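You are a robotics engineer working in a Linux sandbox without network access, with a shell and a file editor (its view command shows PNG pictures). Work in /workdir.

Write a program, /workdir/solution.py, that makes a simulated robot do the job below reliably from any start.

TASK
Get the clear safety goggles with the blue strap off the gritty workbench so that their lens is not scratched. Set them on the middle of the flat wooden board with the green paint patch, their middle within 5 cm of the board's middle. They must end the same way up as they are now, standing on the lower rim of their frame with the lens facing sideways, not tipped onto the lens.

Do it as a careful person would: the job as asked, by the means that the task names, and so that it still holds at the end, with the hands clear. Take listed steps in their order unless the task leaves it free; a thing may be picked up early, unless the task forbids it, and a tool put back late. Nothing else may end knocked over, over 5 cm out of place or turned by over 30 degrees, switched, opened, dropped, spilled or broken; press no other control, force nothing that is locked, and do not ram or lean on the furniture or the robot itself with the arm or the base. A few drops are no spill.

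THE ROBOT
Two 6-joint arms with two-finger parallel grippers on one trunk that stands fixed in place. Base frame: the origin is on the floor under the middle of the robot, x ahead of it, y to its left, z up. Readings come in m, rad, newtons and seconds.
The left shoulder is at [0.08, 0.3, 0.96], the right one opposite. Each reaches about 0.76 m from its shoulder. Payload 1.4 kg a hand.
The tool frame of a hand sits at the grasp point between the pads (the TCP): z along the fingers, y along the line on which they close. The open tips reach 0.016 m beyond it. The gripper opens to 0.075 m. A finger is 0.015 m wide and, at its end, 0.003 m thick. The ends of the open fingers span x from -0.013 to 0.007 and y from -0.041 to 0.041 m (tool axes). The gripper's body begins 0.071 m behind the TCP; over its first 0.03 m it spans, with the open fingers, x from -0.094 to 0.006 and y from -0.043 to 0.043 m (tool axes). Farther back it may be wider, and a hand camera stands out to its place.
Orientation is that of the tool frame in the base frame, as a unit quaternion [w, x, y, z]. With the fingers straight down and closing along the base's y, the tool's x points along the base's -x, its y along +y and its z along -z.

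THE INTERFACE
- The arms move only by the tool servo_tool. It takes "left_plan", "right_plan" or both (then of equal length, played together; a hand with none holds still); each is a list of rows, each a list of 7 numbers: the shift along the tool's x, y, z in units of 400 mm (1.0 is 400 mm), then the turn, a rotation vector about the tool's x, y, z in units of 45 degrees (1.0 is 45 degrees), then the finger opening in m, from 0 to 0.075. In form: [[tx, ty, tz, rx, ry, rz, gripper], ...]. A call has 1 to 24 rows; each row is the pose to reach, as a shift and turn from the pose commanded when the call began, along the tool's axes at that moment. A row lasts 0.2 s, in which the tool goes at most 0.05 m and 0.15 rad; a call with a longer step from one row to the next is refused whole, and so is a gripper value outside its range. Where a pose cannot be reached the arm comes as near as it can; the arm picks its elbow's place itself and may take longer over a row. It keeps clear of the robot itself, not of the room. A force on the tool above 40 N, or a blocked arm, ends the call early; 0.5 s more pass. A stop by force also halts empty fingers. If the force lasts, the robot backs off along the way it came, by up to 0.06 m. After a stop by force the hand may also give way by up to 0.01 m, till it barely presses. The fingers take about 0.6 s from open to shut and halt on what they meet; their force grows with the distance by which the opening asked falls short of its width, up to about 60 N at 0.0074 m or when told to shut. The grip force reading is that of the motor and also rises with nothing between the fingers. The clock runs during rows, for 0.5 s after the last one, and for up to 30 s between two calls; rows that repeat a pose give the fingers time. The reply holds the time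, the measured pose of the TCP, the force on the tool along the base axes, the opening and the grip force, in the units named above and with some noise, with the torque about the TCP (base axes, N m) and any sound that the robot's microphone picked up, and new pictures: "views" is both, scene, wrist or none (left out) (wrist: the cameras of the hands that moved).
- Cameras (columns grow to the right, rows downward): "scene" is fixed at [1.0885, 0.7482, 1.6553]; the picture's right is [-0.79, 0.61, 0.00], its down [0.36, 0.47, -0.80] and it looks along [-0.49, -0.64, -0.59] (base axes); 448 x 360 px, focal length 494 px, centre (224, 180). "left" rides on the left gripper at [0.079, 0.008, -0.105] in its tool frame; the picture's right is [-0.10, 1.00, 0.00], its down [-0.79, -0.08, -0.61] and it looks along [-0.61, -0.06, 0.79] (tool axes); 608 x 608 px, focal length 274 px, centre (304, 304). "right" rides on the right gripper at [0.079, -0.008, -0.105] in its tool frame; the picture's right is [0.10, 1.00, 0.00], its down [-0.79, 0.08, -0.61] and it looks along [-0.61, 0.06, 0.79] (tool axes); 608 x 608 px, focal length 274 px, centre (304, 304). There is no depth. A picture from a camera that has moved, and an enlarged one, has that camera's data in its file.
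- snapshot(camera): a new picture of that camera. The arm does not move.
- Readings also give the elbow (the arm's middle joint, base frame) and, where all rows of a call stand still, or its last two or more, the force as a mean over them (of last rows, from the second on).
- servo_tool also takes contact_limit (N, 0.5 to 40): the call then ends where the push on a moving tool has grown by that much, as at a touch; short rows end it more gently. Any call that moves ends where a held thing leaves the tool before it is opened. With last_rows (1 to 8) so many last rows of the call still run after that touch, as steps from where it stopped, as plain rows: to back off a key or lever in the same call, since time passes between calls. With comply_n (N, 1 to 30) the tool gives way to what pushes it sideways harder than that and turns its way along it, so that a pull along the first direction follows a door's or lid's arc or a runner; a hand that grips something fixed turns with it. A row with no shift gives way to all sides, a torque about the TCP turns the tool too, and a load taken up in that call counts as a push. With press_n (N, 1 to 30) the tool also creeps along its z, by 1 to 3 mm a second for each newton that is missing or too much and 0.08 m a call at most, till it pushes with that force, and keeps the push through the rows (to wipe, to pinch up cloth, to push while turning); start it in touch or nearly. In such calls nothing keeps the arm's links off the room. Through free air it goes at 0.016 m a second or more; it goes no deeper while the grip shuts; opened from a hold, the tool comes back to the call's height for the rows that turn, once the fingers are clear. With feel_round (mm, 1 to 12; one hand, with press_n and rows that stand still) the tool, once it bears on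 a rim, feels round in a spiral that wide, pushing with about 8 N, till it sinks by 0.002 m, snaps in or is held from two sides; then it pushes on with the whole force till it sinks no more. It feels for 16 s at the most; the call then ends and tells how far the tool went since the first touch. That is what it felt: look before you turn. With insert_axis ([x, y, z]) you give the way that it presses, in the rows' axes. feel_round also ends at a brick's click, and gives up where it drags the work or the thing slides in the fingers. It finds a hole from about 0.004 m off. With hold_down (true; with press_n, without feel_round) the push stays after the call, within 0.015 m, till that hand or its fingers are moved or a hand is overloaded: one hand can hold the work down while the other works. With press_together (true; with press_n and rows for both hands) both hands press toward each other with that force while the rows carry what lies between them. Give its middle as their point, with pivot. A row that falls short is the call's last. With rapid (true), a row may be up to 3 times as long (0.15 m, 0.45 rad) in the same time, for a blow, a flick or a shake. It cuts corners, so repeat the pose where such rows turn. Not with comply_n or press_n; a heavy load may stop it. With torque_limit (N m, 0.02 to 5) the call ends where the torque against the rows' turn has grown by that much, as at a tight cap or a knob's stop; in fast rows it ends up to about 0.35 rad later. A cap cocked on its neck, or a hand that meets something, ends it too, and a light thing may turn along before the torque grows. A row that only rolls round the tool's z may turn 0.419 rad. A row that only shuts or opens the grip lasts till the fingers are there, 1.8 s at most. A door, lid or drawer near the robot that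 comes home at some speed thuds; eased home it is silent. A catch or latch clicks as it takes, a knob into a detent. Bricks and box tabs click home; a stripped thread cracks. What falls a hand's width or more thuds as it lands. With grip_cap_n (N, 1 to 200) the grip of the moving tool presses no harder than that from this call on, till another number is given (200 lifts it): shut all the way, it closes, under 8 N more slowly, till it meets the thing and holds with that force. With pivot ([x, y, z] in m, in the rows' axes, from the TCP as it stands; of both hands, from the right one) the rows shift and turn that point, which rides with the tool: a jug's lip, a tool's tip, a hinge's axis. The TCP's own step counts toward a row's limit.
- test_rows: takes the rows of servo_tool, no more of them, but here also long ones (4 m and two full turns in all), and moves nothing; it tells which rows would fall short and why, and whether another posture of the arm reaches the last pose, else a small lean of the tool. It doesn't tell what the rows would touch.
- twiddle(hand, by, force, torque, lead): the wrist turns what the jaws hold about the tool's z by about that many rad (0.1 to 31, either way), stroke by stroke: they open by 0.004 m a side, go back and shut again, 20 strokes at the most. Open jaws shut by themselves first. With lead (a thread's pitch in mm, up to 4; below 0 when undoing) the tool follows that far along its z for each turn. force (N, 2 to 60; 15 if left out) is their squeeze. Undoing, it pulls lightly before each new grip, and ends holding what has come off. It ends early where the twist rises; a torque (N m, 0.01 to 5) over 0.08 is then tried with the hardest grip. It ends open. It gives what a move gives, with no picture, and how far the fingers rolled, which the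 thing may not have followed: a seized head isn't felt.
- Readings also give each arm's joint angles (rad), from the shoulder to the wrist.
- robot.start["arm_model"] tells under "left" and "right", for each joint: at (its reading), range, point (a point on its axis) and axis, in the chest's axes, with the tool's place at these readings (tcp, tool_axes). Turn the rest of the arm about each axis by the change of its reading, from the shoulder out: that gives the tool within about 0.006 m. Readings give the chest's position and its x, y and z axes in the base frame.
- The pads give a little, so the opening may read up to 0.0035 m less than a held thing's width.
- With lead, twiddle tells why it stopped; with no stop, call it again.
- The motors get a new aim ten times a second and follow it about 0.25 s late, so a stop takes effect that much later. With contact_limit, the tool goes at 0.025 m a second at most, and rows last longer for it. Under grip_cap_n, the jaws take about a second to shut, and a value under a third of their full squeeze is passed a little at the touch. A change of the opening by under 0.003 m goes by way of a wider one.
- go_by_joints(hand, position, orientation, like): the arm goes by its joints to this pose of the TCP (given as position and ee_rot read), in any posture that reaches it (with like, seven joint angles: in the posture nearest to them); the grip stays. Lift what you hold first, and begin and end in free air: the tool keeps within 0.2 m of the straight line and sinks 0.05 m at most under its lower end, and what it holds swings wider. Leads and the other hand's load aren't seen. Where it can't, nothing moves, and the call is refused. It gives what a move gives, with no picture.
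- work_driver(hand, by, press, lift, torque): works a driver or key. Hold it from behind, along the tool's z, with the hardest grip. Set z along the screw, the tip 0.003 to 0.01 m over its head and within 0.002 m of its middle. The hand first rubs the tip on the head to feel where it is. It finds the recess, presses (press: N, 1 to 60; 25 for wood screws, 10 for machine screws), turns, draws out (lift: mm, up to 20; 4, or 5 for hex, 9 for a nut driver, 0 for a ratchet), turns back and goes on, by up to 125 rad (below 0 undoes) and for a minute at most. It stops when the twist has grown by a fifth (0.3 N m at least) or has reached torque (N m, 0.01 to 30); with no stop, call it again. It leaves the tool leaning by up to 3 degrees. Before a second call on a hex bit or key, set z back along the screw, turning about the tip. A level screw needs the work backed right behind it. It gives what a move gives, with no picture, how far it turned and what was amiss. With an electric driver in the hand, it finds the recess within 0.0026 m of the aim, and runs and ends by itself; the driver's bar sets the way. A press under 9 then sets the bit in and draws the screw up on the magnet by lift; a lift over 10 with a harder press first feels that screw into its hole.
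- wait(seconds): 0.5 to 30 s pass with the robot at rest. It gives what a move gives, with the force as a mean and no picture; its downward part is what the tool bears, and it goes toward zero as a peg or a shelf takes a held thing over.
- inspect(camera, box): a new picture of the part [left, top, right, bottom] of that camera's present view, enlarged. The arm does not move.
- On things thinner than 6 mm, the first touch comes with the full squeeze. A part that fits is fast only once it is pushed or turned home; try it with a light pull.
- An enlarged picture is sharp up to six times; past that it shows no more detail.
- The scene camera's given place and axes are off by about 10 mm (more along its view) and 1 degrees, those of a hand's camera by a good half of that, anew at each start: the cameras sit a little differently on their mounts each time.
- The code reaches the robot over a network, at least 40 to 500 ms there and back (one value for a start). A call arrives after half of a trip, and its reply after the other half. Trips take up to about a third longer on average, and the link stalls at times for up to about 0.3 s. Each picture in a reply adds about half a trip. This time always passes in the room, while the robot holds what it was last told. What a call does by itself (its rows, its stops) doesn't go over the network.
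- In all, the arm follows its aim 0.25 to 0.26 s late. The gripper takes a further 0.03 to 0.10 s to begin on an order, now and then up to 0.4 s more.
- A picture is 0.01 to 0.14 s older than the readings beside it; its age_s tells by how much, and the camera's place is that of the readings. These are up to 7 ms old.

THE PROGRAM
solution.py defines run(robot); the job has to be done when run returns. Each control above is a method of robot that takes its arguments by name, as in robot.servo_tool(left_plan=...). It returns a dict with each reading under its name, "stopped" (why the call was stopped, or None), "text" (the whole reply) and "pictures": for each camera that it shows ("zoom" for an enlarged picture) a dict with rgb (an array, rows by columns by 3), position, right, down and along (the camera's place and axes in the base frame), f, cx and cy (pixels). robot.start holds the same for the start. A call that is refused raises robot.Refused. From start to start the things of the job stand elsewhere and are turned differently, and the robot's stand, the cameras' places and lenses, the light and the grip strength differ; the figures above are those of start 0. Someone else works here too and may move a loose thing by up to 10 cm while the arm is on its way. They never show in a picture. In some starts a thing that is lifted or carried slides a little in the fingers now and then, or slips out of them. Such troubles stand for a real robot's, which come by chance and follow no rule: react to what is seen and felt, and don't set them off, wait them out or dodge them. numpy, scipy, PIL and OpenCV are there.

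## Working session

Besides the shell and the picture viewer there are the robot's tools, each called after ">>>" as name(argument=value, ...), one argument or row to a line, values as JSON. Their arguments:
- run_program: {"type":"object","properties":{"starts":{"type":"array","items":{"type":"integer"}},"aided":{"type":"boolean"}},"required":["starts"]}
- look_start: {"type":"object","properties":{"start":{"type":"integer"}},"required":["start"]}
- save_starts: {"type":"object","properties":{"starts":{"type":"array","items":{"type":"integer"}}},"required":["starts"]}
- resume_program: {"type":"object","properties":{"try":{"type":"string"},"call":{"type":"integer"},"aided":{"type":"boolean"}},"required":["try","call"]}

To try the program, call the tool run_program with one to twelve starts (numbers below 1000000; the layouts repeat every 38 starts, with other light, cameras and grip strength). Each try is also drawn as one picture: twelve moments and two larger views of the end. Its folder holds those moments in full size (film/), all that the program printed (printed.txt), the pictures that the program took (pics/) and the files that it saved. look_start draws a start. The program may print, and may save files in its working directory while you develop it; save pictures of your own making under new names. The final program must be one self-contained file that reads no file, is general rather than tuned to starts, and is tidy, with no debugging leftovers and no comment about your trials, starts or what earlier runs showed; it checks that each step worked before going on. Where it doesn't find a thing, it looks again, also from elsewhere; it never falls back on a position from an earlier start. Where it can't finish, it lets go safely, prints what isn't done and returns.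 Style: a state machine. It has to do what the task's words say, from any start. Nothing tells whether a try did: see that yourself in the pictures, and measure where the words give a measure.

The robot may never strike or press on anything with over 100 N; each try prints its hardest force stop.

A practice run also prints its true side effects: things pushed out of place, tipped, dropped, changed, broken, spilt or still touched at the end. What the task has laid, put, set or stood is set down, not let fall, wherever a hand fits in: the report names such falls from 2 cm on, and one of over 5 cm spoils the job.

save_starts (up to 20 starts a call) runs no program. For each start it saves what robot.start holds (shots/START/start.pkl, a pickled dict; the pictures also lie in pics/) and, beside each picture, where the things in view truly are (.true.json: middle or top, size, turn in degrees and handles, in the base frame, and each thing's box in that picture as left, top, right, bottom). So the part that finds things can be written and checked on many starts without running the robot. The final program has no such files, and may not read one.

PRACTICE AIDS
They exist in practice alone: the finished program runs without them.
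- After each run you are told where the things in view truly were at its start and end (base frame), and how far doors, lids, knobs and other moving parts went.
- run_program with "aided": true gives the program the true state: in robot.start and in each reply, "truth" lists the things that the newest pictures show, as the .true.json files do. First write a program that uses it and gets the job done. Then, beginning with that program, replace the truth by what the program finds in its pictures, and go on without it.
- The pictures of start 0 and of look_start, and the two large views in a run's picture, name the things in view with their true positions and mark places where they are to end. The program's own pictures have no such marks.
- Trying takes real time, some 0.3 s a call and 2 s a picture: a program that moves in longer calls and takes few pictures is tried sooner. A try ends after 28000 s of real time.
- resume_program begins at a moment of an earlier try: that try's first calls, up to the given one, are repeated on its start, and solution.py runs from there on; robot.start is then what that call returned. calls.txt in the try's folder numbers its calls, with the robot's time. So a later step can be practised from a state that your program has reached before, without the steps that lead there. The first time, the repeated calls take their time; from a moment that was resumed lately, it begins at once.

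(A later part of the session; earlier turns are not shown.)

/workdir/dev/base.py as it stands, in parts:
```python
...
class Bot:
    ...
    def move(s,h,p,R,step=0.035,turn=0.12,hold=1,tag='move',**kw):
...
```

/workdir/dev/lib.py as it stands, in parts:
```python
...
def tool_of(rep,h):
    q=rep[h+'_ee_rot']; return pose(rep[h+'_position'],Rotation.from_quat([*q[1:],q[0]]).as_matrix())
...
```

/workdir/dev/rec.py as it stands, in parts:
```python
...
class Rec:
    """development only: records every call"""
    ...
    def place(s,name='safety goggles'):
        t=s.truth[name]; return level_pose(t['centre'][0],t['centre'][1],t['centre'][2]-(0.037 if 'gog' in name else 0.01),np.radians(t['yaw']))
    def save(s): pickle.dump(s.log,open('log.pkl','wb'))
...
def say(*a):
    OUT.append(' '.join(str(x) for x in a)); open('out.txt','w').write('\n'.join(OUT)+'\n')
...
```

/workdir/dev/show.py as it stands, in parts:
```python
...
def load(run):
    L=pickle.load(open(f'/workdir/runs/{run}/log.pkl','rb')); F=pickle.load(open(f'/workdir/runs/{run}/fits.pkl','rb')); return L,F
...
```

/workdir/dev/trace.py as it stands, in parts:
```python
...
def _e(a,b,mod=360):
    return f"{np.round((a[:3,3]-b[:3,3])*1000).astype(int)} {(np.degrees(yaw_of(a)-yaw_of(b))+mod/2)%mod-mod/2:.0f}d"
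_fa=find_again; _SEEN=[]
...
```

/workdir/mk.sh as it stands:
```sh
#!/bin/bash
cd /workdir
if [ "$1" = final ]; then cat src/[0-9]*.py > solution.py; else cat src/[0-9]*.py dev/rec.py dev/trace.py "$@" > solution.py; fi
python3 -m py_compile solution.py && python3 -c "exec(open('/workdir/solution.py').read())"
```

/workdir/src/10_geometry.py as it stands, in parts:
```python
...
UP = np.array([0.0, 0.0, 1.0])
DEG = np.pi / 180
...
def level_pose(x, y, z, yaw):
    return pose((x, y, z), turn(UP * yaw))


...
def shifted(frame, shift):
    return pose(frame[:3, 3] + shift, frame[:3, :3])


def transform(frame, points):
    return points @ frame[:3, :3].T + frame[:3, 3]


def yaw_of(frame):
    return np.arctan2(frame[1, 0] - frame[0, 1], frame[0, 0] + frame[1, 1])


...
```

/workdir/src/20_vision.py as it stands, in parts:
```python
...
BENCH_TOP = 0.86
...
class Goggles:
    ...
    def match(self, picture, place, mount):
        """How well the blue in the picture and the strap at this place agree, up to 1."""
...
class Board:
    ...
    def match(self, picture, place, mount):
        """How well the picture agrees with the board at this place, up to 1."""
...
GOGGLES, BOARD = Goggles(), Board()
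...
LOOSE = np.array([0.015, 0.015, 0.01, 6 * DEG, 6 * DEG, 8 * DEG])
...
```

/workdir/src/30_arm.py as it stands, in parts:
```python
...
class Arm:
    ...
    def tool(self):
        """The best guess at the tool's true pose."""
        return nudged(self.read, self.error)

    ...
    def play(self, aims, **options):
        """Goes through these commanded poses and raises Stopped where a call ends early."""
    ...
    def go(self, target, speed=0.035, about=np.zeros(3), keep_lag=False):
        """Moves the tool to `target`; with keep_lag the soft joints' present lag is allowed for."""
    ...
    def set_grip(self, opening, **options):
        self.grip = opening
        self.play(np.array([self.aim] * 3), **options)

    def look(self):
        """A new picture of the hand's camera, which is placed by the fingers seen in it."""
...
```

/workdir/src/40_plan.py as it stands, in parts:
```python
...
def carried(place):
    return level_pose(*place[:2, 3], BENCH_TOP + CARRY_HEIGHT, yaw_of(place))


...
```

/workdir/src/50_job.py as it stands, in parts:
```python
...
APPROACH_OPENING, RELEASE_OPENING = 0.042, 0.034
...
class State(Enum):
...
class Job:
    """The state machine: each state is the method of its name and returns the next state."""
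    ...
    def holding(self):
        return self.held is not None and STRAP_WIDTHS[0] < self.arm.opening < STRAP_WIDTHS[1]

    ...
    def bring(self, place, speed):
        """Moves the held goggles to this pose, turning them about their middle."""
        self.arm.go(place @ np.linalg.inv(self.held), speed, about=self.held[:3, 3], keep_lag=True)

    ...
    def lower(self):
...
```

```bash
cd /workdir && cat src/50_job.py dev/rec.py dev/trace.py dev/lib.py dev/show.py
```

```text
# ---------------------------------------------------------------------------
# The job
# ---------------------------------------------------------------------------

SIDES = {"left": 1, "right": -1}
PARKED = {hand: tool_pose((0.24, 0.43 * side, 1.04), -0.2 * side, 0.7) for hand, side in SIDES.items()}
LOOKOUTS = [(hand, tool_pose((x, y * side, z), -heading * side, 0.55))
            for x, y, z, heading in ((0.3, 0.2, 1.11, 0.2), (0.32, 0.4, 1.08, 0.2), (0.28, 0.05, 1.09, 0.3))
            for hand, side in (("right", -1), ("left", 1))]
APPROACH_OPENING, RELEASE_OPENING = 0.042, 0.034
STRAP_WIDTHS = (0.0015, 0.012)      # openings that mean the strap is between the fingers
NEAR_MIDDLE, UPRIGHT = 0.035, 12 * DEG
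MOST_STEPS = 150


class State(Enum):
    SURVEY = auto()
    PLAN = auto()
    APPROACH = auto()
    DESCEND = auto()
    GRIP = auto()
    LIFT = auto()
    CARRY = auto()
    LOWER = auto()
    RELEASE = auto()
    CHECK = auto()
    RECOVER = auto()
    DONE = auto()
    FAILED = auto()


class Job:
    """The state machine: each state is the method of its name and returns the next state."""

    def __init__(self, robot):
        self.robot = robot
        self.arms = {hand: Arm(robot, hand) for hand in SIDES}
        self.goggles = self.board = self.move = None
        self.held = None                    # the goggles' pose in tool axes while they are gripped
        self.board_seen = False
        self.shunned = np.zeros(len(GRIPS))  # extra cost of grips that have failed
        self.trouble = "the tries ran out"

    @property
    def arm(self):
        return self.move.arm

    def run(self):
        state = State.SURVEY
        for _ in range(MOST_STEPS):
            try:
                state = getattr(self, state.name.lower())()
            except (Stopped, self.robot.Refused) as reason:
                print(f"{state.name} was cut short: {reason}")
                state = State.RECOVER
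            if state in (State.DONE, State.FAILED):
                break
        self.finish(state is State.DONE)

    def fail(self, trouble):
        self.trouble = trouble
        return State.FAILED

    # Seeing

    def scene_picture(self, around=None):
        """A picture of the fixed camera, or an enlarged one around a place on the bench."""
        if around is None:
            shot = self.robot.snapshot(camera="scene")["pictures"]["scene"]
        else:
            shot = self.robot.inspect(camera="scene", box=around)["pictures"]["zoom"]
        return Picture(shot, pose(shot["position"]), [0.008] * 3 + [0.7 * DEG] * 3)

    def views(self, thing):
        """Ever more costly pictures in which to seek the thing."""
        scene = self.scene_picture()
        yield scene
        for sighting in search(thing, scene, STANDING)[:2]:
            pixel, depth = scene.project(sighting.place[:3, 3] + 0.02 * UP)
            half = 0.18 * scene.f / depth
            box = np.r_[np.clip(pixel - half, 0, scene.size - 40), np.clip(pixel + half, 40, scene.size)]
            yield self.scene_picture([int(edge) for edge in box])
        for hand, lookout in LOOKOUTS:
            self.arms[hand].go(lookout)
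            picture = self.arms[hand].look()
            self.park(self.arms[hand])
            yield picture

    def locate(self, thing):
        """The thing's place, from the first picture that leaves no doubt or else the best one."""
        best = None
        for picture in self.views(thing):
            for sighting in search(thing, picture, STANDING)[:1]:
                if best is None or sighting.match > best.match:
                    best = sighting
            if best and best.match > SURE:
                break
        return best.place if best and best.match > LIKELY else None

    def observe(self):
        """Updates goggles, board and the hand's true pose from the hand's camera; tells if it worked."""
        arm = self.arm
        picture = arm.look()
        expected = self.goggles if self.held is None else arm.tool @ self.held
        on_bench = self.held is None and BOARD.distance(self.board, expected[:3, 3]) > GOGGLES.REACH + 0.005
        if on_bench:
            expected = level_pose(*expected[:2, 3], BENCH_TOP, yaw_of(expected))
        goggles = find_again(GOGGLES, picture, expected, STANDING if on_bench else LOOSE)
        self.board_seen = False
        if goggles is None:
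            return False
        if on_bench:
            arm.learn(goggles)
        else:
            picture.ignore(goggles)
            board = find_again(BOARD, picture, self.board, STANDING)
            if board:
                arm.learn(board)
                self.board = level_pose(*(arm.tool @ board.relative)[:2, 3], BENCH_TOP, yaw_of(board.place))
                self.board_seen = True
        self.goggles = arm.tool @ goggles.relative
        if self.held is not None:
            self.held = goggles.relative
        return True

    def holding(self):
        return self.held is not None and STRAP_WIDTHS[0] < self.arm.opening < STRAP_WIDTHS[1]

    def placed(self):
        offset = (self.goggles - self.board)[:3, 3]
        return (np.linalg.norm(offset[:2]) < NEAR_MIDDLE and abs(offset[2] - BOARD.THICK) < 0.012
                and tilt_of(self.goggles) < UPRIGHT)

    # Moving

    def rise(self, arm):
        """Takes the hand straight up out of the way of everything on the bench."""
        if arm.tool[2, 3] < BENCH_TOP + HOVER_HEIGHT - 0.03:
            arm.go(shifted(arm.tool, 0.04 * UP), speed=0.015)
        if arm.tool[2, 3] < BENCH_TOP + BOARD.THICK + HOVER_HEIGHT - 0.01:
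            arm.go(hovering(arm.hand, arm.tool, pose((BENCH_TOP + BOARD.THICK) * UP)), speed=0.025)

    def park(self, arm):
        if gap(arm.tool, PARKED[arm.hand])[0] > 0.04:
            self.rise(arm)
            arm.go(PARKED[arm.hand])

    def bring(self, place, speed):
        """Moves the held goggles to this pose, turning them about their middle."""
        self.arm.go(place @ np.linalg.inv(self.held), speed, about=self.held[:3, 3], keep_lag=True)

    def planner(self):
        return Planner(list(self.arms.values()), self.goggles, self.board)

    # States

    def survey(self):
        for arm in self.arms.values():
            self.park(arm)
        self.board = self.locate(BOARD)
        if self.board is None:
            return self.fail("the painted board is nowhere to be seen")
        self.goggles = self.locate(GOGGLES)
        if self.goggles is None:
            return self.fail("the goggles are nowhere to be seen standing upright")
        if BOARD.distance(self.board, self.goggles[:3, 3]) < 0.05:
            self.goggles[2, 3] += BOARD.THICK
        self.move = None
        return State.PLAN

    def plan(self):
        self.move = self.planner().best_move([(arm, GRIPS, GRIP_COSTS + self.shunned) for arm in self.arms.values()])
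        return State.APPROACH if self.move else self.fail("no arm can bring the goggles to the board")

    def approach(self):
        arm, grip = self.arm, self.move.grip
        for other in self.arms.values():
            if other is not arm:
                self.park(other)
        arm.grip = APPROACH_OPENING
        arm.go(hovering(arm.hand, self.goggles @ grip, self.goggles))
        if not self.observe():
            return State.SURVEY
        if not self.planner().still_good(self.move):
            return State.PLAN
        off = np.linalg.norm((self.goggles @ grip - arm.tool)[:2, 3])
        return State.APPROACH if off > 0.025 else State.DESCEND

    def descend(self):
        arm, grip = self.arm, self.move.grip
        for height, speed in ((0.035, 0.02), (0.0, 0.01), (0.0, 0.005), (0.0, 0.005)):
            target = shifted(self.goggles @ grip, height * UP)
            arm.go(target, speed, keep_lag=True)
            if not height:
                arm.settle(target)
            expected = self.goggles
            if not self.observe() or gap(self.goggles, expected)[0] > 0.02:
                self.rise(arm)
                return State.APPROACH
            distance, angle = gap(arm.tool, self.goggles @ grip)
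            if distance < 0.004 and angle < 4 * DEG:
                return State.GRIP
        return State.GRIP if distance < 0.007 and angle < 8 * DEG else self.shun_grip()

    def shun_grip(self):
        self.shunned += [0.1 * (gap(grip, self.move.grip)[0] < 0.02) for grip in GRIPS]
        return State.RECOVER

    def grip(self):
        self.held = np.linalg.inv(self.arm.tool) @ self.goggles
        self.arm.set_grip(0.0)
        return State.LIFT if self.holding() and self.observe() else self.shun_grip()

    def lift(self):
        self.bring(carried(self.goggles), speed=0.01)
        if not (self.holding() and self.observe()):
            return State.RECOVER
        return State.CARRY

    def carry(self):
        arm = self.arm
        if self.goggles[2, 3] < BENCH_TOP + CARRY_HEIGHT - 0.01:
            return State.LIFT
        move = self.planner().adapted(self.move, np.linalg.inv(self.held))
        self.move = move
        start, end = carried(self.goggles) @ move.grip, carried(move.place) @ move.grip
        legs = int(max(gap(carried(self.goggles), carried(move.place))[0] / 0.12,
                       abs(spin_between(arm.hand, start, end)) / (60 * DEG))) + 1
        self.bring(path(arm.hand, start, end, legs, self.held[:3, 3])[0] @ self.held, speed=0.018)
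        if not (self.holding() and self.observe()):
            return State.RECOVER
        distance, angle = gap(self.goggles, carried(self.move.destination(self.board)))
        return State.LOWER if distance < 0.02 and angle < 8 * DEG else State.CARRY

    def lower(self):
        for height, speed in ((0.01, 0.008), (-0.001, 0.004), (-0.001, 0.004), (-0.001, 0.004)):
            target = shifted(self.move.destination(self.board), height * UP)
            self.bring(target, speed)
            self.arm.settle(target @ np.linalg.inv(self.held), tries=1)
            if not (self.holding() and self.observe()):
                return State.RECOVER
            miss = (self.goggles - self.move.destination(self.board))[:3, 3]
            if np.linalg.norm(miss[:2]) > 0.015:
                return State.LIFT
            if np.linalg.norm(miss[:2]) < 0.005 and miss[2] < 0.002 and tilt_of(self.goggles) < 3 * DEG:
                break
        return State.RELEASE

    def release(self):
        self.let_go()
        return State.CHECK

    def let_go(self):
        self.held = None
        self.arm.set_grip(RELEASE_OPENING)
        self.rise(self.arm)

    def check(self):
        if not self.observe():
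            return State.SURVEY
        return State.DONE if self.board_seen and self.placed() else State.PLAN

    def recover(self):
        """After a slip or a stop: goes on if the strap is still held, else starts afresh."""
        if self.holding() and self.observe():
            return State.LIFT
        if self.move:
            self.stand_down()
        return State.SURVEY

    def stand_down(self):
        """Stands whatever is held on what lies under it and takes the hand away."""
        if self.holding():
            goggles = self.arm.tool @ self.held
            over_board = BOARD.distance(self.board, goggles[:3, 3]) < 0.06
            self.bring(level_pose(*goggles[:2, 3], BENCH_TOP + BOARD.THICK * over_board, yaw_of(goggles)), 0.006)
        self.let_go()

    def finish(self, done):
        try:
            if self.held is not None:
                self.stand_down()
            for arm in self.arms.values():
                self.park(arm)
        except (Stopped, self.robot.Refused) as reason:
            print(f"The hands could not be taken clear: {reason}")
        print("Done: the goggles stand on the middle of the board." if done else
              f"Not done: the goggles are not known to stand on the middle of the board, as {self.trouble}.")


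def run(robot):
    Job(robot).run()

import pickle
class Rec:
    """development only: records every call"""
    def __init__(s,robot): s.r=robot; s.start=robot.start; s.Refused=robot.Refused; s.log=[('start',{},robot.start)]; s.truth={}; s.note(robot.start)
    def note(s,rep):
        for t in rep.get('truth') or []: s.truth[t['name']]=t
    def __getattr__(s,n):
        def call(**kw):
            rep=getattr(s.r,n)(**kw); s.log.append((n,kw,rep)); s.note(rep); return rep
        return call
    def place(s,name='safety goggles'):
        t=s.truth[name]; return level_pose(t['centre'][0],t['centre'][1],t['centre'][2]-(0.037 if 'gog' in name else 0.01),np.radians(t['yaw']))
    def save(s): pickle.dump(s.log,open('log.pkl','wb'))
OUT=[]
def say(*a):
    OUT.append(' '.join(str(x) for x in a)); open('out.txt','w').write('\n'.join(OUT)+'\n')
np.set_printoptions(suppress=True,linewidth=200)
def diff(a,b):
    "b in a's axes"
    d=np.linalg.inv(a)@b
    return str(np.round(d[:3,3]*1000).astype(int))+str(np.round(Rotation.from_matrix(d[:3,:3]).as_rotvec()/DEG,1))

# development only
import time as _time
def _ginfo(G):
    a=np.arctan2(G[0,3],G[1,3]-0.003); lean=np.arccos(-G[2,2]); h=-G[:3,0]; t=np.array([np.cos(a),-np.sin(a),0])
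    return f"a{a/DEG:.0f}{'to' if (h@t)*a>0 else 'aw'} l{lean/DEG:.0f}"
def _e(a,b,mod=360):
    return f"{np.round((a[:3,3]-b[:3,3])*1000).astype(int)} {(np.degrees(yaw_of(a)-yaw_of(b))+mod/2)%mod-mod/2:.0f}d"
_fa=find_again; _SEEN=[]
def find_again(thing,picture,expected,slack):
    s=_fa(thing,picture,expected,slack); _SEEN.append(f"{thing.name[0]}{s.match:.2f}" if s else thing.name[0]+'-'); _FITS.append((len(_R.log)-1,thing.name,expected,slack,picture.mount,picture.on_mount,picture.slack,s and (s.place,s.mount,s.match))); return s
_FITS=[]; _R=None
def _wrap(name):
    f=getattr(Job,name)
    def g(self):
        t=_time.process_time(); n=len(self.robot.log); nxt='EXC'
        try:
            r=f(self); nxt=r.name; return r
        finally:
            R=self.robot; msg=f"{name:8s}>{nxt:8s} c{n}-{len(R.log)-1} {_time.process_time()-t:.0f}s {' '.join(_SEEN)}"; _SEEN.clear()
            if len(R.truth) and self.goggles is not None and self.board is not None and 'safety goggles' in R.truth and 'old painted board' in R.truth:
                g_,b_=R.place(),R.place('old painted board')
                msg+=f" | g{_e(self.goggles,g_)} t{tilt_of(self.goggles)/DEG:.0f}/{R.truth['safety goggles']['tilt']} z{(g_[2,3]-0.86)*1000:.0f} b{_e(self.board,b_,180)}"
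                if name in('lower','check'): msg+=f" rel{_e(np.linalg.inv(b_)@g_,np.eye(4),180)}"
            if self.move and name in('plan','carry'):
                m=self.move; rel=np.linalg.inv(m.board)@m.place
                msg+=f" | {m.arm.hand} {_ginfo(m.grip)} {'FIN' if m.final else 'via'} w{m.worth:.2f} {np.round(m.place[:3,3],2)} {_e(rel,np.eye(4),180) if m.place[2,3]>0.87 else ''}"
            if self.move and name in('approach','check'): msg+=f" err{np.round(self.arm.error[3:]/DEG,1)} fc{self.arm.finger_contrast:.2f}"
            say(msg)
    setattr(Job,name,g)
for _s in State:
    if _s not in (State.DONE,State.FAILED): _wrap(_s.name.lower())
def run(robot):
    global _R
    _R=robot=Rec(robot)
    try: Job(robot).run()
    finally: robot.save(); pickle.dump(_FITS,open('fits.pkl','wb'))
import pickle, glob, os, json, time
for _f in sorted(glob.glob('/workdir/src/[0-9]*.py')): exec(compile(open(_f).read(),_f,'exec'))
np.set_printoptions(suppress=True,linewidth=200)
def tool_of(rep,h):
    q=rep[h+'_ee_rot']; return pose(rep[h+'_position'],Rotation.from_quat([*q[1:],q[0]]).as_matrix())
def true_place(things,name):
    t=[x for x in things if x['name']==name]
    if not t: return None
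    t=t[0]; return level_pose(t['centre'][0],t['centre'][1],t['centre'][2]-(0.037 if 'gog' in name else 0.01),np.radians(t['yaw']))
def draw(thing,pic,s,im=None,col=(0,0,255)):
    im=np.clip(pic.image,0,255).astype(np.uint8)[...,::-1].copy() if im is None else im
    e=thing.edges(transform(np.linalg.inv(s.place),pic.camera(s.mount)[:3,3]))[0]
    for u in pic.project(transform(s.place,e),s.mount)[0]: cv2.circle(im,(int(u[0]),int(u[1])),1,col,-1)
    return im
def sheet(ims,n,size,path='/workdir/dev/a.png'):
    ims=[cv2.resize(i,size,interpolation=cv2.INTER_AREA) for i in ims]
    while len(ims)%n: ims.append(np.zeros_like(ims[0]))
    cv2.imwrite(path,np.vstack([np.hstack(ims[k:k+n]) for k in range(0,len(ims),n)]))
def scene_pic(shot): return Picture(shot,pose(shot['position']),[0.008]*3+[0.7*DEG]*3)
FLAT=np.array([0.02,0.02,0.001,0.5*DEG,0.5*DEG,10*DEG])
def err(a,b,mod=360):
    return np.round((a[:3,3]-b[:3,3])*1000,0), round((np.degrees(yaw_of(a)-yaw_of(b))+mod/2)%mod-mod/2,1)
exec(open('/workdir/dev/lib.py').read())
import sys
def load(run):
    L=pickle.load(open(f'/workdir/runs/{run}/log.pkl','rb')); F=pickle.load(open(f'/workdir/runs/{run}/fits.pkl','rb')); return L,F
def picture_of(L,f):
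    rep=L[f[0]][2]; h=L[f[0]][1]['camera']; p=Picture(rep['pictures'][h],f[4],f[6]); p.on_mount=f[5]; return p
def show(run,calls,ims):
    L,F=load(run)
    for c in calls:
        im=None
        for f in F:
            if f[0]!=c: continue
            p=picture_of(L,f); th=GOGGLES if f[1]=='goggles' else BOARD
            if im is None: im=np.clip(p.image,0,255).astype(np.uint8)[...,::-1].copy()
            draw(th,p,Sighting(f[2],f[4],0),im,(0,255,255))
            if f[7]: draw(th,p,Sighting(*f[7]),im,(0,0,255))
        if im is None: im=list(L[c][2]['pictures'].values())[0]['rgb'][...,::-1].copy()
        cv2.putText(im,f'{run} {c}',(5,20),0,0.7,(0,255,0),2); ims.append(im)
if __name__=='__main__':
    ims=[]
    for a in sys.argv[1:]:
        run,cs=a.split(':'); show(run,[int(c) for c in cs.split(',')],ims)
    n=3 if len(ims)<=6 else 4
    sheet(ims,n,(520,520) if n==3 else (400,400))
```

View /workdir/start0/pics/000_scene.png

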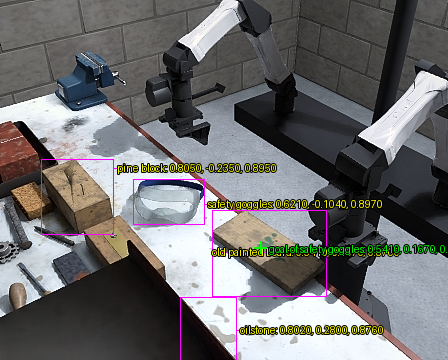

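```bash
cd /workdir && ls runs runs/008_start17 && cat runs/008_start1/out.txt && head -60 runs/008_start17/out.txt && cat shots/1/pics/*scene*.true.json | head -60
```

```text
runs:
002_start1
004_start1
005_start0
005_start10
005_start11
005_start14
005_start17
005_start2
005_start20
005_start21
005_start25
005_start37
006_start16
006_start17
007_start13
007_start7
008_start1
008_start17
008_start2
008_start6

runs/008_start17:
calls.txt
film
film.png
fits.pkl
log.pkl
out.txt
pics
printed.txt
solution.py
survey  >PLAN     c1-8 3s  | g[ 0 -4  0] -1d t0/1 z0 b[ 5 -4  0] -0d
plan    >APPROACH c9-8 2s  | g[ 0 -4  0] -1d t0/1 z0 b[ 5 -4  0] -0d | right a-38aw l0 FIN w0.22 [0.4  0.08 0.88] [ 0  0 20] 0d
approach>DESCEND  c9-10 1s g0.98 | g[5 0 0] 1d t0/1 z0 b[ 5 -4  0] -0d err[ 1.6 -2.8 -0.7] fc0.51
descend >GRIP     c11-15 0s g0.93 g0.95 | g[2 0 0] 3d t0/1 z0 b[ 5 -4  0] -0d
grip    >LIFT     c16-17 0s g0.99 b0.99 | g[ 1 -1  0] 1d t0/0 z1 b[-1 -4  0] 3d
lift    >CARRY    c18-19 0s g0.99 b0.98 | g[-1 -3  0] 1d t2/2 z26 b[-2 -3  0] 2d
carry   >LIFT     c20-19 0s  | g[-1 -3  0] 1d t2/2 z26 b[-2 -3  0] 2d | right a-38aw l0 FIN w0.22 [0.4  0.08 0.88] [ 0  0 20] 0d
lift    >CARRY    c20-21 2s g0.99 b0.85 | g[ 2 -1  0] 0d t1/2 z44 b[ 22 -14   0] 28d
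carry   >CARRY    c22-23 2s g0.98 b- | g[ 2 -2  2] 1d t0/1 z41 b[ 22 -14   0] 28d | right a-37aw l1 FIN w0.22 [0.4  0.08 0.88] [ 0  0 20] 0d
carry   >CARRY    c24-25 1s g0.99 b0.78 | g[ 1 -3  2] 1d t1/2 z40 b[-14  -1   0] 2d | right a-37aw l2 FIN w0.22 [0.4  0.08 0.88] [ 0  0 20] 0d
carry   >LOWER    c26-27 2s g0.99 b0.79 | g[ 0 -4  3] 1d t1/2 z36 b[0 0 0] 2d | right a-37aw l2 FIN w0.22 [0.4  0.08 0.88] [ 0  0 20] 0d
lower   >RELEASE  c28-38 2s g0.99 b0.80 g0.99 b0.91 g0.99 b0.84 g0.99 b0.86 | g[ 1 -3  1] 1d t1/1 z21 b[ 0 -1  0] 1d rel[-3  1 21] 0d
release >CHECK    c39-41 0s  | g[-1 -4  2] 1d t1/1 z20 b[-2 -2  0] 1d
check   >DONE     c42-42 0s g0.97 b1.00 | g[ 3 -4  4] 1d t1/1 z20 b[3 0 0] 1d rel[-3  1 20] 0d err[ 1.5 -1.1 -1. ] fc0.51
survey  >PLAN     c1-9 6s  | g[ 10 -18   0] -0d t0/1 z0 b[ 13 -13   0] 1d
plan    >APPROACH c10-9 1s  | g[ 10 -18   0] -0d t0/1 z0 b[ 13 -13   0] 1d | right a-48aw l26 FIN w0.20 [0.48 0.05 0.88] [-10   0  20] 20d
approach>APPROACH c10-11 2s g0.99 | g[-11   2   0] -6d t0/1 z0 b[ 13 -13   0] 1d err[-2.2 -3.6 -1. ] fc0.49
approach>DESCEND  c12-13 0s g0.99 | g[-8 -5  0] -6d t0/1 z0 b[ 13 -13   0] 1d err[-2.7 -3.4 -1. ] fc0.49
descend >GRIP     c14-18 0s g0.99 g0.92 | g[-10  -7   0] -7d t0/1 z0 b[ 13 -13   0] 1d
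grip    >LIFT     c19-20 1s g0.93 b- | g[-8 -7 -1] -7d t1/1 z1 b[ 13 -13   0] 1d
lift    >RECOVER  c21-21 0s  | g[-2 -4  0] -1d t1/1 z0 b[ 13 -13   0] 1d
recover >SURVEY   c22-24 0s  | g[-2 -4  0] -1d t1/1 z0 b[ 13 -13   0] 1d
survey  >PLAN     c25-28 5s  | g[ 10 -18   0] -0d t0/1 z0 b[ 14 -13   0] 1d
plan    >APPROACH c29-28 1s  | g[ 10 -18   0] -0d t0/1 z0 b[ 14 -13   0] 1d | right a-48aw l26 FIN w0.20 [0.48 0.05 0.88] [-10   0  20] 20d
approach>DESCEND  c29-30 0s g0.99 | g[-4 -3  0] -5d t0/1 z0 b[ 14 -13   0] 1d err[-2.9 -3.1 -0.8] fc0.49
descend >GRIP     c31-35 0s g0.99 g0.93 | g[-9 -5  0] -6d t0/1 z0 b[ 14 -13   0] 1d
grip    >LIFT     c36-37 2s g0.94 b0.85 | g[-9 -5 -2] -6d t1/0 z1 b[ 23 -11   0] -6d
lift    >CARRY    c38-39 2s g0.94 b0.81 | g[-10  -7  -1] -7d t2/2 z29 b[12 -4  0] -39d
carry   >LIFT     c40-39 0s  | g[-10  -7  -1] -7d t2/2 z29 b[12 -4  0] -39d | right a-48aw l26 FIN w0.20 [0.48 0.05 0.88] [-10   0  20] 20d
lift    >CARRY    c40-41 0s g0.98 b0.81 | g[0 2 0] -4d t16/18 z40 b[ 5 -7  0] -38d
carry   >LOWER    c42-43 2s g0.99 b- | g[ -4 -13  -1] -7d t1/4 z44 b[ 5 -7  0] -38d | right a-45aw l9 via w0.11 [ 0.47 -0.27  0.86] 
lower   >RELEASE  c44-52 5s g0.99 b- g0.99 b- g0.99 b- | g[ -5 -13   0] -7d t1/2 z2 b[ 5 -7  0] -38d rel[ -19 -320    2] 44d
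release >CHECK    c53-55 0s  | g[ -5 -15   2] -7d t1/1 z0 b[ 5 -7  0] -38d
check   >PLAN     c56-56 0s g0.98 | g[ -3 -12   0] -7d t0/1 z0 b[ 5 -7  0] -38d rel[ -19 -318    0] 44d err[-1.2 -1.9 -0.8] fc0.49
plan    >APPROACH c57-56 1s  | g[ -3 -12   0] -7d t0/1 z0 b[ 5 -7  0] -38d | right a48to l26 FIN w0.21 [0.48 0.06 0.88] [ 7  0 20] -10d
approach>DESCEND  c57-58 0s g0.99 | g[-3  4  0] -5d t0/1 z0 b[ 5 -7  0] -38d err[-2.  -1.8 -0.8] fc0.49
descend >GRIP     c59-63 0s g0.99 g1.00 | g[-11   1   0] -8d t0/1 z0 b[ 5 -7  0] -38d
grip    >LIFT     c64-65 2s g1.00 b- | g[-8  0 -3] -7d t0/1 z3 b[ 5 -7  0] -38d
lift    >CARRY    c66-67 1s g1.00 b- | g[-9 -1 -1] -6d t2/3 z28 b[ 5 -7  0] -38d
carry   >LIFT     c68-67 0s  | g[-9 -1 -1] -6d t2/3 z28 b[ 5 -7  0] -38d | right a48to l26 FIN w0.21 [0.48 0.06 0.88] [ 7  0 20] -10d
lift    >CARRY    c68-69 2s g1.00 b- | g[-15  -1  -1] -5d t12/13 z39 b[ 5 -7  0] -38d
carry   >CARRY    c70-71 2s g1.00 b0.87 | g[-9 -5 -1] -4d t4/4 z43 b[12 -2  0] -5d | right a49to l37 FIN w0.21 [0.48 0.06 0.88] [ 7  0 20] -10d
carry   >CARRY    c72-73 1s g1.00 b- | g[-5 -7 -2] -3d t2/2 z48 b[12 -2  0] -5d | right a48to l41 FIN w0.21 [0.48 0.06 0.88] [ 7  0 20] -10d
carry   >LOWER    c74-75 2s g1.00 b- | g[  2 -12  -5] -4d t1/5 z48 b[12 -2  0] -5d | right a47to l43 FIN w0.22 [0.48 0.06 0.88] [10  0 20] -20d
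lower   >RELEASE  c76-87 6s g1.00 b- g1.00 b- g1.00 b- g1.00 b- | g[ 1 -9 -6] -4d t1/6 z29 b[12 -2  0] -5d rel[ 2  9 29] -21d
release >CHECK    c88-90 0s  | g[  1 -10   3] -5d t1/1 z20 b[12 -2  0] -5d
check   >PLAN     c91-91 2s g1.00 b- | g[ -5 -20  -4] -3d t5/1 z20 b[12 -2  0] -5d rel[ 3 10 20] -20d err[-3.5 -2.1 -0.6] fc0.49
plan    >APPROACH c92-91 1s  | g[ -5 -20  -4] -3d t5/1 z20 b[12 -2  0] -5d | left a48aw l18 FIN w0.21 [0.49 0.06 0.88] [ 0  0 20] 0d
approach>PLAN     c92-94 3s g0.90 b0.94 | g[  8 -16   7] -5d t3/1 z20 b[ 21 -35   0] -6d err[-3.6  1.1 -0.4] fc0.55
plan    >APPROACH c95-94 1s  | g[  8 -16   7] -5d t3/1 z20 b[ 21 -35   0] -6d | left a48aw l18 FIN w0.21 [0.49 0.02 0.88] [-10   0  20] -20d
approach>DESCEND  c95-96 2s g0.90 b0.79 | g[  8 -15   7] -6d t3/1 z20 b[ 19 -32   0] -5d err[-3.7  1.5 -0.5] fc0.55
descend >GRIP     c97-101 3s g0.97 b- g0.98 b- | g[  5 -15   0] -3d t4/1 z20 b[ 19 -32   0] -5d
grip    >LIFT     c102-103 2s g0.97 b- | g[  4 -14   1] -3d t3/1 z20 b[ 19 -32   0] -5d
lift    >CARRY    c104-105 2s g0.98 b- | g[  3 -13   1] -3d t1/4 z33 b[ 19 -32   0] -5d
carry   >LOWER    c106-107 2s g0.98 b- | g[  4 -13   1] -3d t0/3 z38 b[ 19 -32   0] -5d | left a47aw l18 FIN w0.21 [0.49 0.02 0.88] [-10   0  20] -20d
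lower   >RELEASE  c108-119 7s g0.98 b- g0.98 b- g0.98 b- g0.98 b- | g[  4 -13   0] -3d t1/2 z24 b[ 19 -32   0] -5d rel[  5 -20  24] -22d
release >CHECK    c120-122 0s  | g[-27 -13   6] -9d t1/16 z18 b[ 19 -32   0] -5d
check   >SURVEY   c123-123 1s g- | g[-27 -13   6] -9d t1/16 z18 b[ 19 -32   0] -5d rel[ 36 -22  18] -16d err[-3.7  1.5 -0.5] fc0.55
survey  >PLAN     c124-166 25s  | g[ 75 -10 -18] -52d t0/16 z18 b[  6 -21   0] -2d
plan    >APPROACH c167-166 1s  | g[ 75 -10 -18] -52d t0/16 z18 b[  6 -21   0] -2d | right a-57to l46 FIN w0.12 [0.48 0.04 0.88] [-7  0 20] -10d
approach>PLAN     c167-168 3s g0.99 b- | g[ 25   6 -19] -1d t5/16 z18 b[  6 -21   0] -2d err[-3.5 -2.1 -0.6] fc0.49
plan    >APPROACH c169-168 1s  | g[ 25   6 -19] -1d t5/16 z18 b[  6 -21   0] -2d | left a74aw l33 FIN w0.15 [0.49 0.04 0.88] [ 0  0 20] 0d
approach>APPROACH c169-172 3s g0.66 b- | g[ 16 -99 -27] 31d t7/16 z18 b[  6 -21   0] -2d err[-3.7  1.5 -0.5] fc0.55
approach>PLAN     c173-174 3s g0.84 b- | g[ 18 -43 -23] -23d t5/16 z18 b[  6 -21   0] -2d err[-3.7  1.5 -0.5] fc0.55
plan    >APPROACH c175-174 1s  | g[ 18 -43 -23] -23d t5/16 z18 b[  6 -21   0] -2d | right a-57to l40 FIN w0.16 [0.48 0.04 0.88] [-10   0  20] -20d
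approach>PLAN     c175-178 2s g0.92 b- | g[ 30  23 -24] 2d t9/16 z18 b[  6 -21   0] -2d err[-3.5 -2.1 -0.6] fc0.49
plan    >APPROACH c179-178 1s  | g[ 30  23 -24] 2d t9/16 z18 b[  6 -21   0] -2d | left a-13to l46 FIN w0.01 [0.49 0.04 0.88] [ 0  0 20] 0d
approach>PLAN     c179-182 2s g0.82 b- | g[ 42 -34 -29] 28d t4/16 z18 b[  6 -21   0] -2d err[-3.7  1.5 -0.5] fc0.55
plan    >APPROACH c183-182 1s  | g[ 42 -34 -29] 28d t4/16 z18 b[  6 -21   0] -2d | right a13aw l40 FIN w0.15 [0.49 0.04 0.88] [ 0  0 20] 0d
approach>PLAN     c183-186 2s g0.78 b- | g[ 49  15 -31] 24d t8/16 z18 b[  6 -21   0] -2d err[-3.5 -2.1 -0.6] fc0.49
plan    >APPROACH c187-186 1s  | g[ 49  15 -31] 24d t8/16 z18 b[  6 -21   0] -2d | right a13aw l46 FIN w0.08 [0.49 0.04 0.88] [ 0  0 20] 0d
approach>DESCEND  c187-188 2s g0.55 b- | g[ 38   0 -31] 27d t11/16 z18 b[  6 -21   0] -2d err[-3.5 -2.1 -0.6] fc0.49
descend >GRIP     c189-197 8s g0.78 b- g0.96 b- g0.80 b- | g[12 -5 -9] 32d t10/16 z18 b[  7 -21   0] -2d
grip    >LIFT     c198-199 1s g0.85 b- | g[ 17  -4 -10] 22d t12/13 z19 b[ 16 -21   0] -2d
{"time_s": 0.0, "things": [{"name": "safety goggles", "centre": [0.441, -0.259, 0.897], "size": [0.164, 0.159, 0.076], "yaw": -3.0, "tilt": 1, "foot_top_z": [0.859, 0.936], "box": [66, 169, 164, 256]}, {"name": "old painted board", "centre": [0.393, 0.08, 0.87], "size": [0.11, 0.24, 0.02], "yaw": -86.0, "tilt": 0, "foot_top_z": [0.86, 0.88], "box": [237, 213, 344, 346]}, {"name": "oilstone", "centre": [0.602, 0.23, 0.876], "size": [0.222, 0.072, 0.032], "yaw": -90.0, "tilt": 0, "foot_top_z": [0.86, 0.892]}, {"name": "paring chisel", "centre": [0.685, 0.21, 0.87], "size": [0.255, 0.028, 0.028], "yaw": 84.0, "tilt": 4, "foot_top_z": [0.847, 0.892]}, {"name": "pine block", "centre": [0.605, -0.285, 0.895], "size": [0.2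, 0.09, 0.07], "yaw": -90.0, "tilt": 0, "foot_top_z": [0.86, 0.93], "box": [0, 217, 110, 326]}, {"name": "wedge carton", "centre": [0.671, 0.443, 0.918], "size": [0.149, 0.214, 0.115], "yaw": -111.0, "tilt": 0, "foot_top_z": [0.86, 0.975]}, {"name": "nail", "centre": [0.605, -0.23, 0.946], "moves": "slides", "axis": [0.0, 0.0, -1.0], "now": 0.0, "shut_open": [0.0, 0.029], "box": [57, 255, 64, 269]}, {"name": "left screw thread", "centre": [0.605, -0.005, 0.91], "moves": "slides", "axis": [0.0, 0.0, -1.0], "now": -0.0075, "shut_open": [-0.008, 0.0]}, {"name": "left screw", "centre": [0.605, -0.005, 0.917], "moves": "turns", "axis": [0.0, 0.0, -1.0], "pivot": [0.605, -0.005, 0.915], "now": -1080.0, "shut_open": [-1080.0, 0.0], "box": [181, 331, 190, 341]}, {"name": "right screw", "centre": [0.605, -0.085, 0.909], "moves": "turns", "axis": [0.0, 0.0, -1.0], "pivot": [0.605, -0.085, 0.907], "now": 0.0, "shut_open": [-1080.0, 0.0], "box": [136, 310, 145, 319]}, {"name": "marked pine rail", "centre": [0.765, 0.2, 0.88], "size": [0.22, 0.06, 0.04], "yaw": -90.0, "tilt": 0, "foot_top_z": [0.86, 0.9]}, {"name": "sanding block", "centre": [0.695, -0.355, 0.875], "size": [0.11, 0.062, 0.03], "yaw": -88.0, "tilt": 0, "foot_top_z": [0.86, 0.89], "box": [0, 288, 15, 317]}, {"name": "beech block with a brass plate", "centre": [0.605, -0.045, 0.883], "size": [0.2, 0.09, 0.047], "yaw": -90.0, "tilt": 0, "foot_top_z": [0.86, 0.907], "box": [92, 280, 236, 360]}, {"name": "centre punch", "centre": [0.698, -0.215, 0.865], "size": [0.123, 0.011, 0.011], "yaw": -66.0, "tilt": 0, "foot_top_z": [0.86, 0.871], "box": [0, 336, 79, 348]}]}
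```

```bash
cd /workdir && cat > dev/exp_stab.py <<'EOF'

# development only: stability on the board
def run(robot):
    global _R
    _R=R=robot=Rec(robot)
    J=Job(robot)
    try:
        state=State.SURVEY
        while state is not State.CARRY: state=getattr(J,state.name.lower())()
        def sync():
            J.observe()
            rel=np.linalg.inv(R.place('old painted board'))@R.place()
            g=level_pose(*J.goggles[:3,3],yaw_of(J.goggles)); b=g@np.linalg.inv(rel); J.board=level_pose(*b[:2,3],BENCH_TOP,yaw_of(b))
            return rel
        def observe():
            arm=J.arm; p=arm.look(); e=J.goggles if J.held is None else arm.tool@J.held
            s=_fa(GOGGLES,p,e,LOOSE)
            if s is None: return False
            J.goggles=arm.tool@s.relative
            if J.held is not None: J.held=s.relative
            return True
        J.observe=observe
        R.snapshot(camera='scene')
        half=np.linalg.inv(J.move.board)@J.move.place; half=np.pi*round(yaw_of(half)/np.pi)
        first=True
        for skew,off in TESTS:
            local=level_pose(0,0,BOARD.THICK,half+skew*DEG)
            local[0,3]=-transform(local,GOGGLES.feet[:2])[:,0].mean()+off/1000
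            J.bring(carried(J.goggles),0.01)
            for k in range(3):
                sync(); J.bring(shifted(J.board@local,(0.02 if k==0 else 0.012)*UP),0.015)
            if first:
                for k in range(11):
                    J.arm.play(np.array([shifted(J.arm.aim,-0.002*UP)]*3)); f=R.log[-1][2][J.arm.hand+'_ft_force']; observe()
                    say('step',k,'aim',round(J.arm.aim[2,3]*1000,1),'read',round(J.arm.read[2,3]*1000,1),'F',f,'true',R.truth['safety goggles']['centre'],R.truth['safety goggles']['tilt'],'est z',round(J.goggles[2,3]*1000-880,1))
                first=False
            else:
                h=R.place()[2,3]-0.88
                J.arm.go(shifted(J.arm.tool,-(h+0.002)*UP),0.004,keep_lag=True)
            rel=sync()
            J.held=None; J.arm.set_grip(RELEASE_OPENING); R.wait(seconds=1.5)
            rel2=sync()
            lob=lambda r: round(transform(r,GOGGLES.feet[:2])[:,0].mean()*1000)
            say('TEST',skew,off,'held: lobes',lob(rel),_e(rel,np.eye(4),180),'free: lobes',lob(rel2),_e(rel2,np.eye(4),180),'tilt',R.truth['safety goggles']['tilt'],R.truth['safety goggles']['foot_top_z'])
            for k in range(2):
                J.arm.go(J.goggles@J.move.grip,0.008,keep_lag=True); observe()
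            J.held=np.linalg.inv(J.arm.tool)@J.goggles; J.arm.set_grip(0.0); observe()
            if not J.holding(): say('lost'); break
    finally: robot.save()
TESTS=[(0,0),(0,8),(0,-8),(0,14),(25,0),(25,10),(25,-10),(25,18),(25,-18),(45,0),(45,12),(45,-12),(45,22),(45,-22),(25,25),(25,-25),(45,30),(45,-30),(0,20),(0,26)]
EOF
./mk.sh dev/exp_stab.py && echo ok
```

```text
ok
```

>>> run_program(
  starts=[1],
  aided=true,
)

```text
start 1: the program crashed; ended at 38 s after 24 calls; force stops 0; side effects: goggles is still touched; picture: runs/009_start1/film.png
truly, at the start (base frame, m): safety goggles middle [0.441, -0.259, 0.897], turned -3.0 degrees; old painted board middle [0.393, 0.08, 0.87], turned -86.0 degrees; oilstone middle [0.602, 0.23, 0.876], turned -90.0 degrees; paring chisel middle [0.685, 0.21, 0.87], turned 84.0 degrees; pine block middle [0.605, -0.285, 0.895], turned -90.0 degrees; wedge carton middle [0.671, 0.443, 0.918], turned -111.0 degrees; nail middle [0.605, -0.23, 0.946], slid to 0.0 (shut 0.0, open 0.029); left screw thread middle [0.605, -0.005, 0.91], slid to -0.0075 (shut -0.008, open 0.0); left screw middle [0.605, -0.005, 0.917], turned to -1080.0 degrees (shut -1080.0, open 0.0); right screw middle [0.605, -0.085, 0.909], turned to 0.0 degrees (shut -1080.0, open 0.0); marked pine rail middle [0.765, 0.2, 0.88], turned -90.0 degrees; sanding block middle [0.695, -0.355, 0.875], turned -88.0 degrees; beech block with a brass plate middle [0.605, -0.045, 0.883], turned -90.0 degrees; centre punch middle [0.698, -0.215, 0.865], turned -66.0 degrees
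truly, at the end (base frame, m): safety goggles middle [0.421, -0.11, 0.943], turned -35.0 degrees; old painted board middle [0.393, 0.08, 0.87], turned -86.0 degrees; left screw middle [0.605, -0.005, 0.917], turned to -1080.0 degrees (shut -1080.0, open 0.0); left screw thread middle [0.605, -0.005, 0.91], slid to -0.0075 (shut -0.008, open 0.0); beech block with a brass plate middle [0.605, -0.045, 0.883], turned -90.0 degrees; right screw middle [0.605, -0.085, 0.909], turned to 0.0 degrees (shut -1080.0, open 0.0); nail middle [0.605, -0.23, 0.946], slid to 0.0 (shut 0.0, open 0.029); steel flat bar middle [0.705, -0.045, 0.865], turned -90.0 degrees; oilstone middle [0.602, 0.23, 0.876], turned -90.0 degrees; pine block middle [0.605, -0.285, 0.895], turned -90.0 degrees; bent pin middle [0.615, -0.288, 0.937], turned -90.0 degrees; centre punch middle [0.698, -0.215, 0.865], turned -66.0 degrees; paring chisel middle [0.685, 0.21, 0.87], turned 84.0 degrees; beech bradawl middle [0.835, -0.03, 0.87], turned 75.0 degrees; marked pine rail middle [0.765, 0.2, 0.88], turned -90.0 degrees; sanding block middle [0.695, -0.355, 0.875], turned -88.0 degrees
truly, parts that move: nail slides from 0 (shut) to 29 (open) mm: 0 at the start, 0 to 0 on the way, 0 at the end; left screw thread slides from -8 (shut) to 0 (open) mm: -7.5 at the start, -7.5 to -7.5 on the way, -7.5 at the end; left screw turns from -1080 (shut) to 0 (open) degrees: -1080 at the start, -1080 to -1080 on the way, -1080 at the end; right screw turns from -1080 (shut) to 0 (open) degrees: 0 at the start, 0 to 0 on the way, 0 at the end; vice screw bar turns from 0 (shut) to 200 (open) degrees: 0 at the start, 0 to 0 on the way, 0 at the end
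Traceback (most recent call last):
  File "solution.py", line 1125, in run
    sync(); J.bring(shifted(J.board@local,(0.02 if k==0 else 0.012)*UP),0.015)
            ~~~~~~~^^^^^^^^^^^^^^^^^^^^^^^^^^^^^^^^^^^^^^^^^^^^^^^^^^^^^^^^^^^
  File "solution.py", line 893, in bring
    self.arm.go(place @ np.linalg.inv(self.held), speed, about=self.held[:3, 3], keep_lag=True)
    ~~~~~~~~~~~^^^^^^^^^^^^^^^^^^^^^^^^^^^^^^^^^^^^^^^^^^^^^^^^^^^^^^^^^^^^^^^^^^^^^^^^^^^^^^^^
  File "solution.py", line 558, in go
    self.play(np.r_[path(self.hand, self.aim, end, count, about), [end]])
    ~~~~~~~~~^^^^^^^^^^^^^^^^^^^^^^^^^^^^^^^^^^^^^^^^^^^^^^^^^^^^^^^^^^^^
  File "solution.py", line 543, in play
    reply = self.robot.servo_tool(**{self.hand + "_plan": rows.tolist()}, **options)
  File "solution.py", line 1045, in call
    rep=getattr(s.r,n)(**kw); s.log.append((n,kw,rep)); s.note(rep); return rep
Refused: row 1 steps farther than a row can; nothing moved
```

```bash
cd /workdir && cat runs/009_start1/out.txt; cat > dev/q.py <<'EOF'
exec(open('/workdir/dev/lib.py').read())
L=pickle.load(open('/workdir/runs/009_start1/log.pkl','rb'))
for i,(n,kw,rep) in enumerate(L):
    if i>15:
        t={x['name']:x for x in rep.get('truth') or []}
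        print(i,n,{k:(len(v) if k.endswith('plan') else v) for k,v in kw.items()},rep.get('right_position'),rep.get('stopped'),[ (k[:6],t[k]['centre'],t[k]['yaw']) for k in t if 'gog' in k or 'board' in k])
EOF
python3 dev/q.py
```

```text
survey  >PLAN     c1-8 3s  | g[ 0 -4  0] -1d t0/1 z0 b[ 5 -4  0] -0d
plan    >APPROACH c9-8 1s  | g[ 0 -4  0] -1d t0/1 z0 b[ 5 -4  0] -0d | right a-38aw l0 FIN w0.22 [0.4  0.08 0.88] [ 0  0 20] 0d
approach>DESCEND  c9-10 1s g0.98 | g[ 5 -1  0] 1d t0/1 z0 b[ 5 -4  0] -0d err[ 1.6 -2.6 -0.7] fc0.53
descend >GRIP     c11-15 0s g0.94 g0.95 | g[2 0 0] 2d t0/1 z0 b[ 5 -4  0] -0d
grip    >LIFT     c16-17 0s g0.99 b0.93 | g[ 0 -2  0] 0d t1/0 z1 b[-1 -4  0] 3d
lift    >CARRY    c18-19 0s g0.99 b0.99 | g[ 0 -3  1] 1d t2/1 z24 b[-2 -4  0] 2d
16 servo_tool {'right_plan': 3} [0.3958, -0.1891, 0.8795] None [('safety', [0.449, -0.251, 0.898], 4.0), ('old pa', [0.393, 0.08, 0.87], -86.0)]
17 snapshot {'camera': 'right'} None None [('safety', [0.449, -0.251, 0.898], 4.0), ('old pa', [0.393, 0.08, 0.87], -86.0)]
18 servo_tool {'right_plan': 5} [0.3922, -0.1899, 0.9048] None [('safety', [0.446, -0.251, 0.921], 4.0), ('old pa', [0.393, 0.08, 0.87], -86.0)]
19 snapshot {'camera': 'right'} None None [('safety', [0.446, -0.251, 0.921], 4.0), ('old pa', [0.393, 0.08, 0.87], -86.0)]
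20 snapshot {'camera': 'scene'} None None [('safety', [0.446, -0.251, 0.921], 4.0), ('old pa', [0.393, 0.08, 0.87], -86.0)]
21 servo_tool {'right_plan': 3} [0.3927, -0.1888, 0.9219] None [('safety', [0.446, -0.249, 0.939], 4.0), ('old pa', [0.393, 0.08, 0.87], -86.0)]
22 snapshot {'camera': 'right'} None None [('safety', [0.446, -0.249, 0.94], 4.0), ('old pa', [0.393, 0.08, 0.87], -86.0)]
23 servo_tool {'right_plan': 24} [0.4205, -0.0292, 0.9271] None [('safety', [0.422, -0.111, 0.943], -35.0), ('old pa', [0.393, 0.08, 0.87], -86.0)]
```

```bash
cd /workdir && cat > dev/q.py <<'EOF'
exec(open('/workdir/dev/lib.py').read())
L=pickle.load(open('/workdir/runs/009_start1/log.pkl','rb'))
print(L[23][2]['text']); print(np.round(L[23][1]['right_plan'],3)[[0,1,12,22,23]])
print(tool_of(L[21][2],'right').round(3)); print(tool_of(L[23][2],'right').round(3))
EOF
python3 dev/q.py; tail -3 runs/009_start1/calls.txt | cut -c1-400
```

```text
time_s: 37.5
left_position: [0.2397, 0.4308, 1.0408]
left_ee_rot: [0.337, 0.094, 0.936, -0.031]
left_ft_force: [0.5, -1.0, -0.8]
left_torque: [0.05, 0.0, 0.0]
left_opening: 0.0748
left_grasp_force: 0.1
left_joint angles: [-0.925, -0.422, 0.0, 1.97, 1.246, 0.96, -1.014]
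left_elbow: [0.006, 0.2277, 1.2012]
right_position: [0.4205, -0.0292, 0.9271]
right_ee_rot: [-0.002, 0.086, 0.996, 0.011]
right_ft_force: [-6.7, -4.2, -2.0]
right_torque: [0.12, 0.0, 0.03]
right_opening: 0.0051
right_grasp_force: 56.7
right_joint angles: [0.571, 0.932, 0.0, 0.681, 1.518, 1.552, 0.744]
right_elbow: [0.2543, -0.1746, 1.116]
right hand out of reach, approached as far as the arm can: row 14 (row 14: joint 4 at its end (1 is at the shoulder); short by 0.012 m and 0.052 rad)
right joints allow a turn about the tool's z of: [1.222, 0.0]
chest position: [0.0001, 0.0, 0.96]
chest axes: [[1.0, 0.0, 0.0], [0.0, 1.0, 0.0], [0.0, 0.0, 1.0]]
[[-0.02   0.028  0.     0.    -0.002  0.067  0.   ]
 [-0.039  0.056  0.001  0.    -0.004  0.133  0.   ]
 [-0.254  0.324  0.005  0.004 -0.023  0.866  0.   ]
 [-0.424  0.514  0.007  0.01  -0.03   1.533  0.   ]
 [-0.439  0.531  0.008  0.011 -0.031  1.6    0.   ]]
[[-0.874 -0.484 -0.042  0.393]
 [-0.484  0.875  0.01  -0.189]
 [ 0.032  0.029 -0.999  0.922]
 [ 0.     0.     0.     1.   ]]
[[-0.985  0.171 -0.002  0.42 ]
 [ 0.171  0.985  0.022 -0.029]
 [ 0.006  0.022 -1.     0.927]
 [ 0.     0.     0.     1.   ]]
21 33.2 s servo_tool
22 33.5 s snapshot
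23 37.5 s servo_tool
```

```bash
cd /workdir && cat > dev/q.py <<'EOF'
exec(open('/workdir/dev/lib.py').read())
import re,collections
C=collections.Counter()
for f in sorted(glob.glob('/workdir/runs/*/log.pkl')):
    L=pickle.load(open(f,'rb'))
    for i,(n,kw,rep) in enumerate(L):
        for line in rep['text'].split('\n'):
            if re.match(r'(left_|right_|time_s|chest)',line) or 'joints allow' in line: continue
            key=re.sub(r'[-\d.]+','N',line)[:150]
            if C[key]<3 and n=='servo_tool': print(f[14:-8],i,[len(v) for k,v in kw.items() if k.endswith('plan')],line[:260],rep['stopped'])
            C[key]+=1
for k,v in C.most_common(30): print(v,k)
print(list(L[23][2].keys()))
EOF
python3 dev/q.py
```

```text
Traceback (most recent call last):
  File "/workdir/dev/q.py", line 6, in <module>
    for i,(n,kw,rep) in enumerate(L):
          ^^^^^^^^^^
ValueError: not enough values to unpack (expected 3, got 2)
```

```bash
cd /workdir && sed -i "s#glob.glob('/workdir/runs/\*/log.pkl')#glob.glob('/workdir/runs/00[5-9]*/log.pkl')#" dev/q.py && python3 dev/q.py
```

```text
Traceback (most recent call last):
  File "/workdir/dev/q.py", line 6, in <module>
    for i,(n,kw,rep) in enumerate(L):
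          ^^^^^^^^^^
ValueError: not enough values to unpack (expected 3, got 2)
```

```bash
cd /workdir && sed -i "s#    for i,(n,kw,rep) in enumerate(L):#    if len(L[0])!=3: continue\n    for i,(n,kw,rep) in enumerate(L):#" dev/q.py && python3 dev/q.py
```

```text
007_start7 153 [4] stopped in row 1 (right hand): the held thing left the tool; the commanded pose is now the measured one stopped in row 1 (right hand): the held thing left the tool; the commanded pose is now the measured one
008_start1 40 [5] right hand out of reach, approached as far as the arm can: row 4 (row 4: joint 4 at its end (1 is at the shoulder); short by 0.008 m and 0.0 rad) None
009_start1 23 [24] right hand out of reach, approached as far as the arm can: row 14 (row 14: joint 4 at its end (1 is at the shoulder); short by 0.012 m and 0.052 rad) None
576 taken
7 N times; it has an f, cx and cy of its own
2 right hand out of reach, approached as far as the arm can: row N (row N: joint N at its end (N is at the shoulder); short by N m and N rad)
1 stopped in row N (right hand): the held thing left the tool; the commanded pose is now the measured one
['stopped', 'text', 'time_s', 'left_position', 'left_ee_rot', 'left_ft_force', 'left_torque', 'left_opening', 'left_grasp_force', 'left_joint angles', 'left_elbow', 'right_position', 'right_ee_rot', 'right_ft_force', 'right_torque', 'right_opening', 'right_grasp_force', 'right_joint angles', 'right_elbow', 'right hand out of reach, approached as far as the arm can', "right joints allow a turn about the tool's z of", 'chest position', 'chest axes', 'truth', 'pictures']
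```

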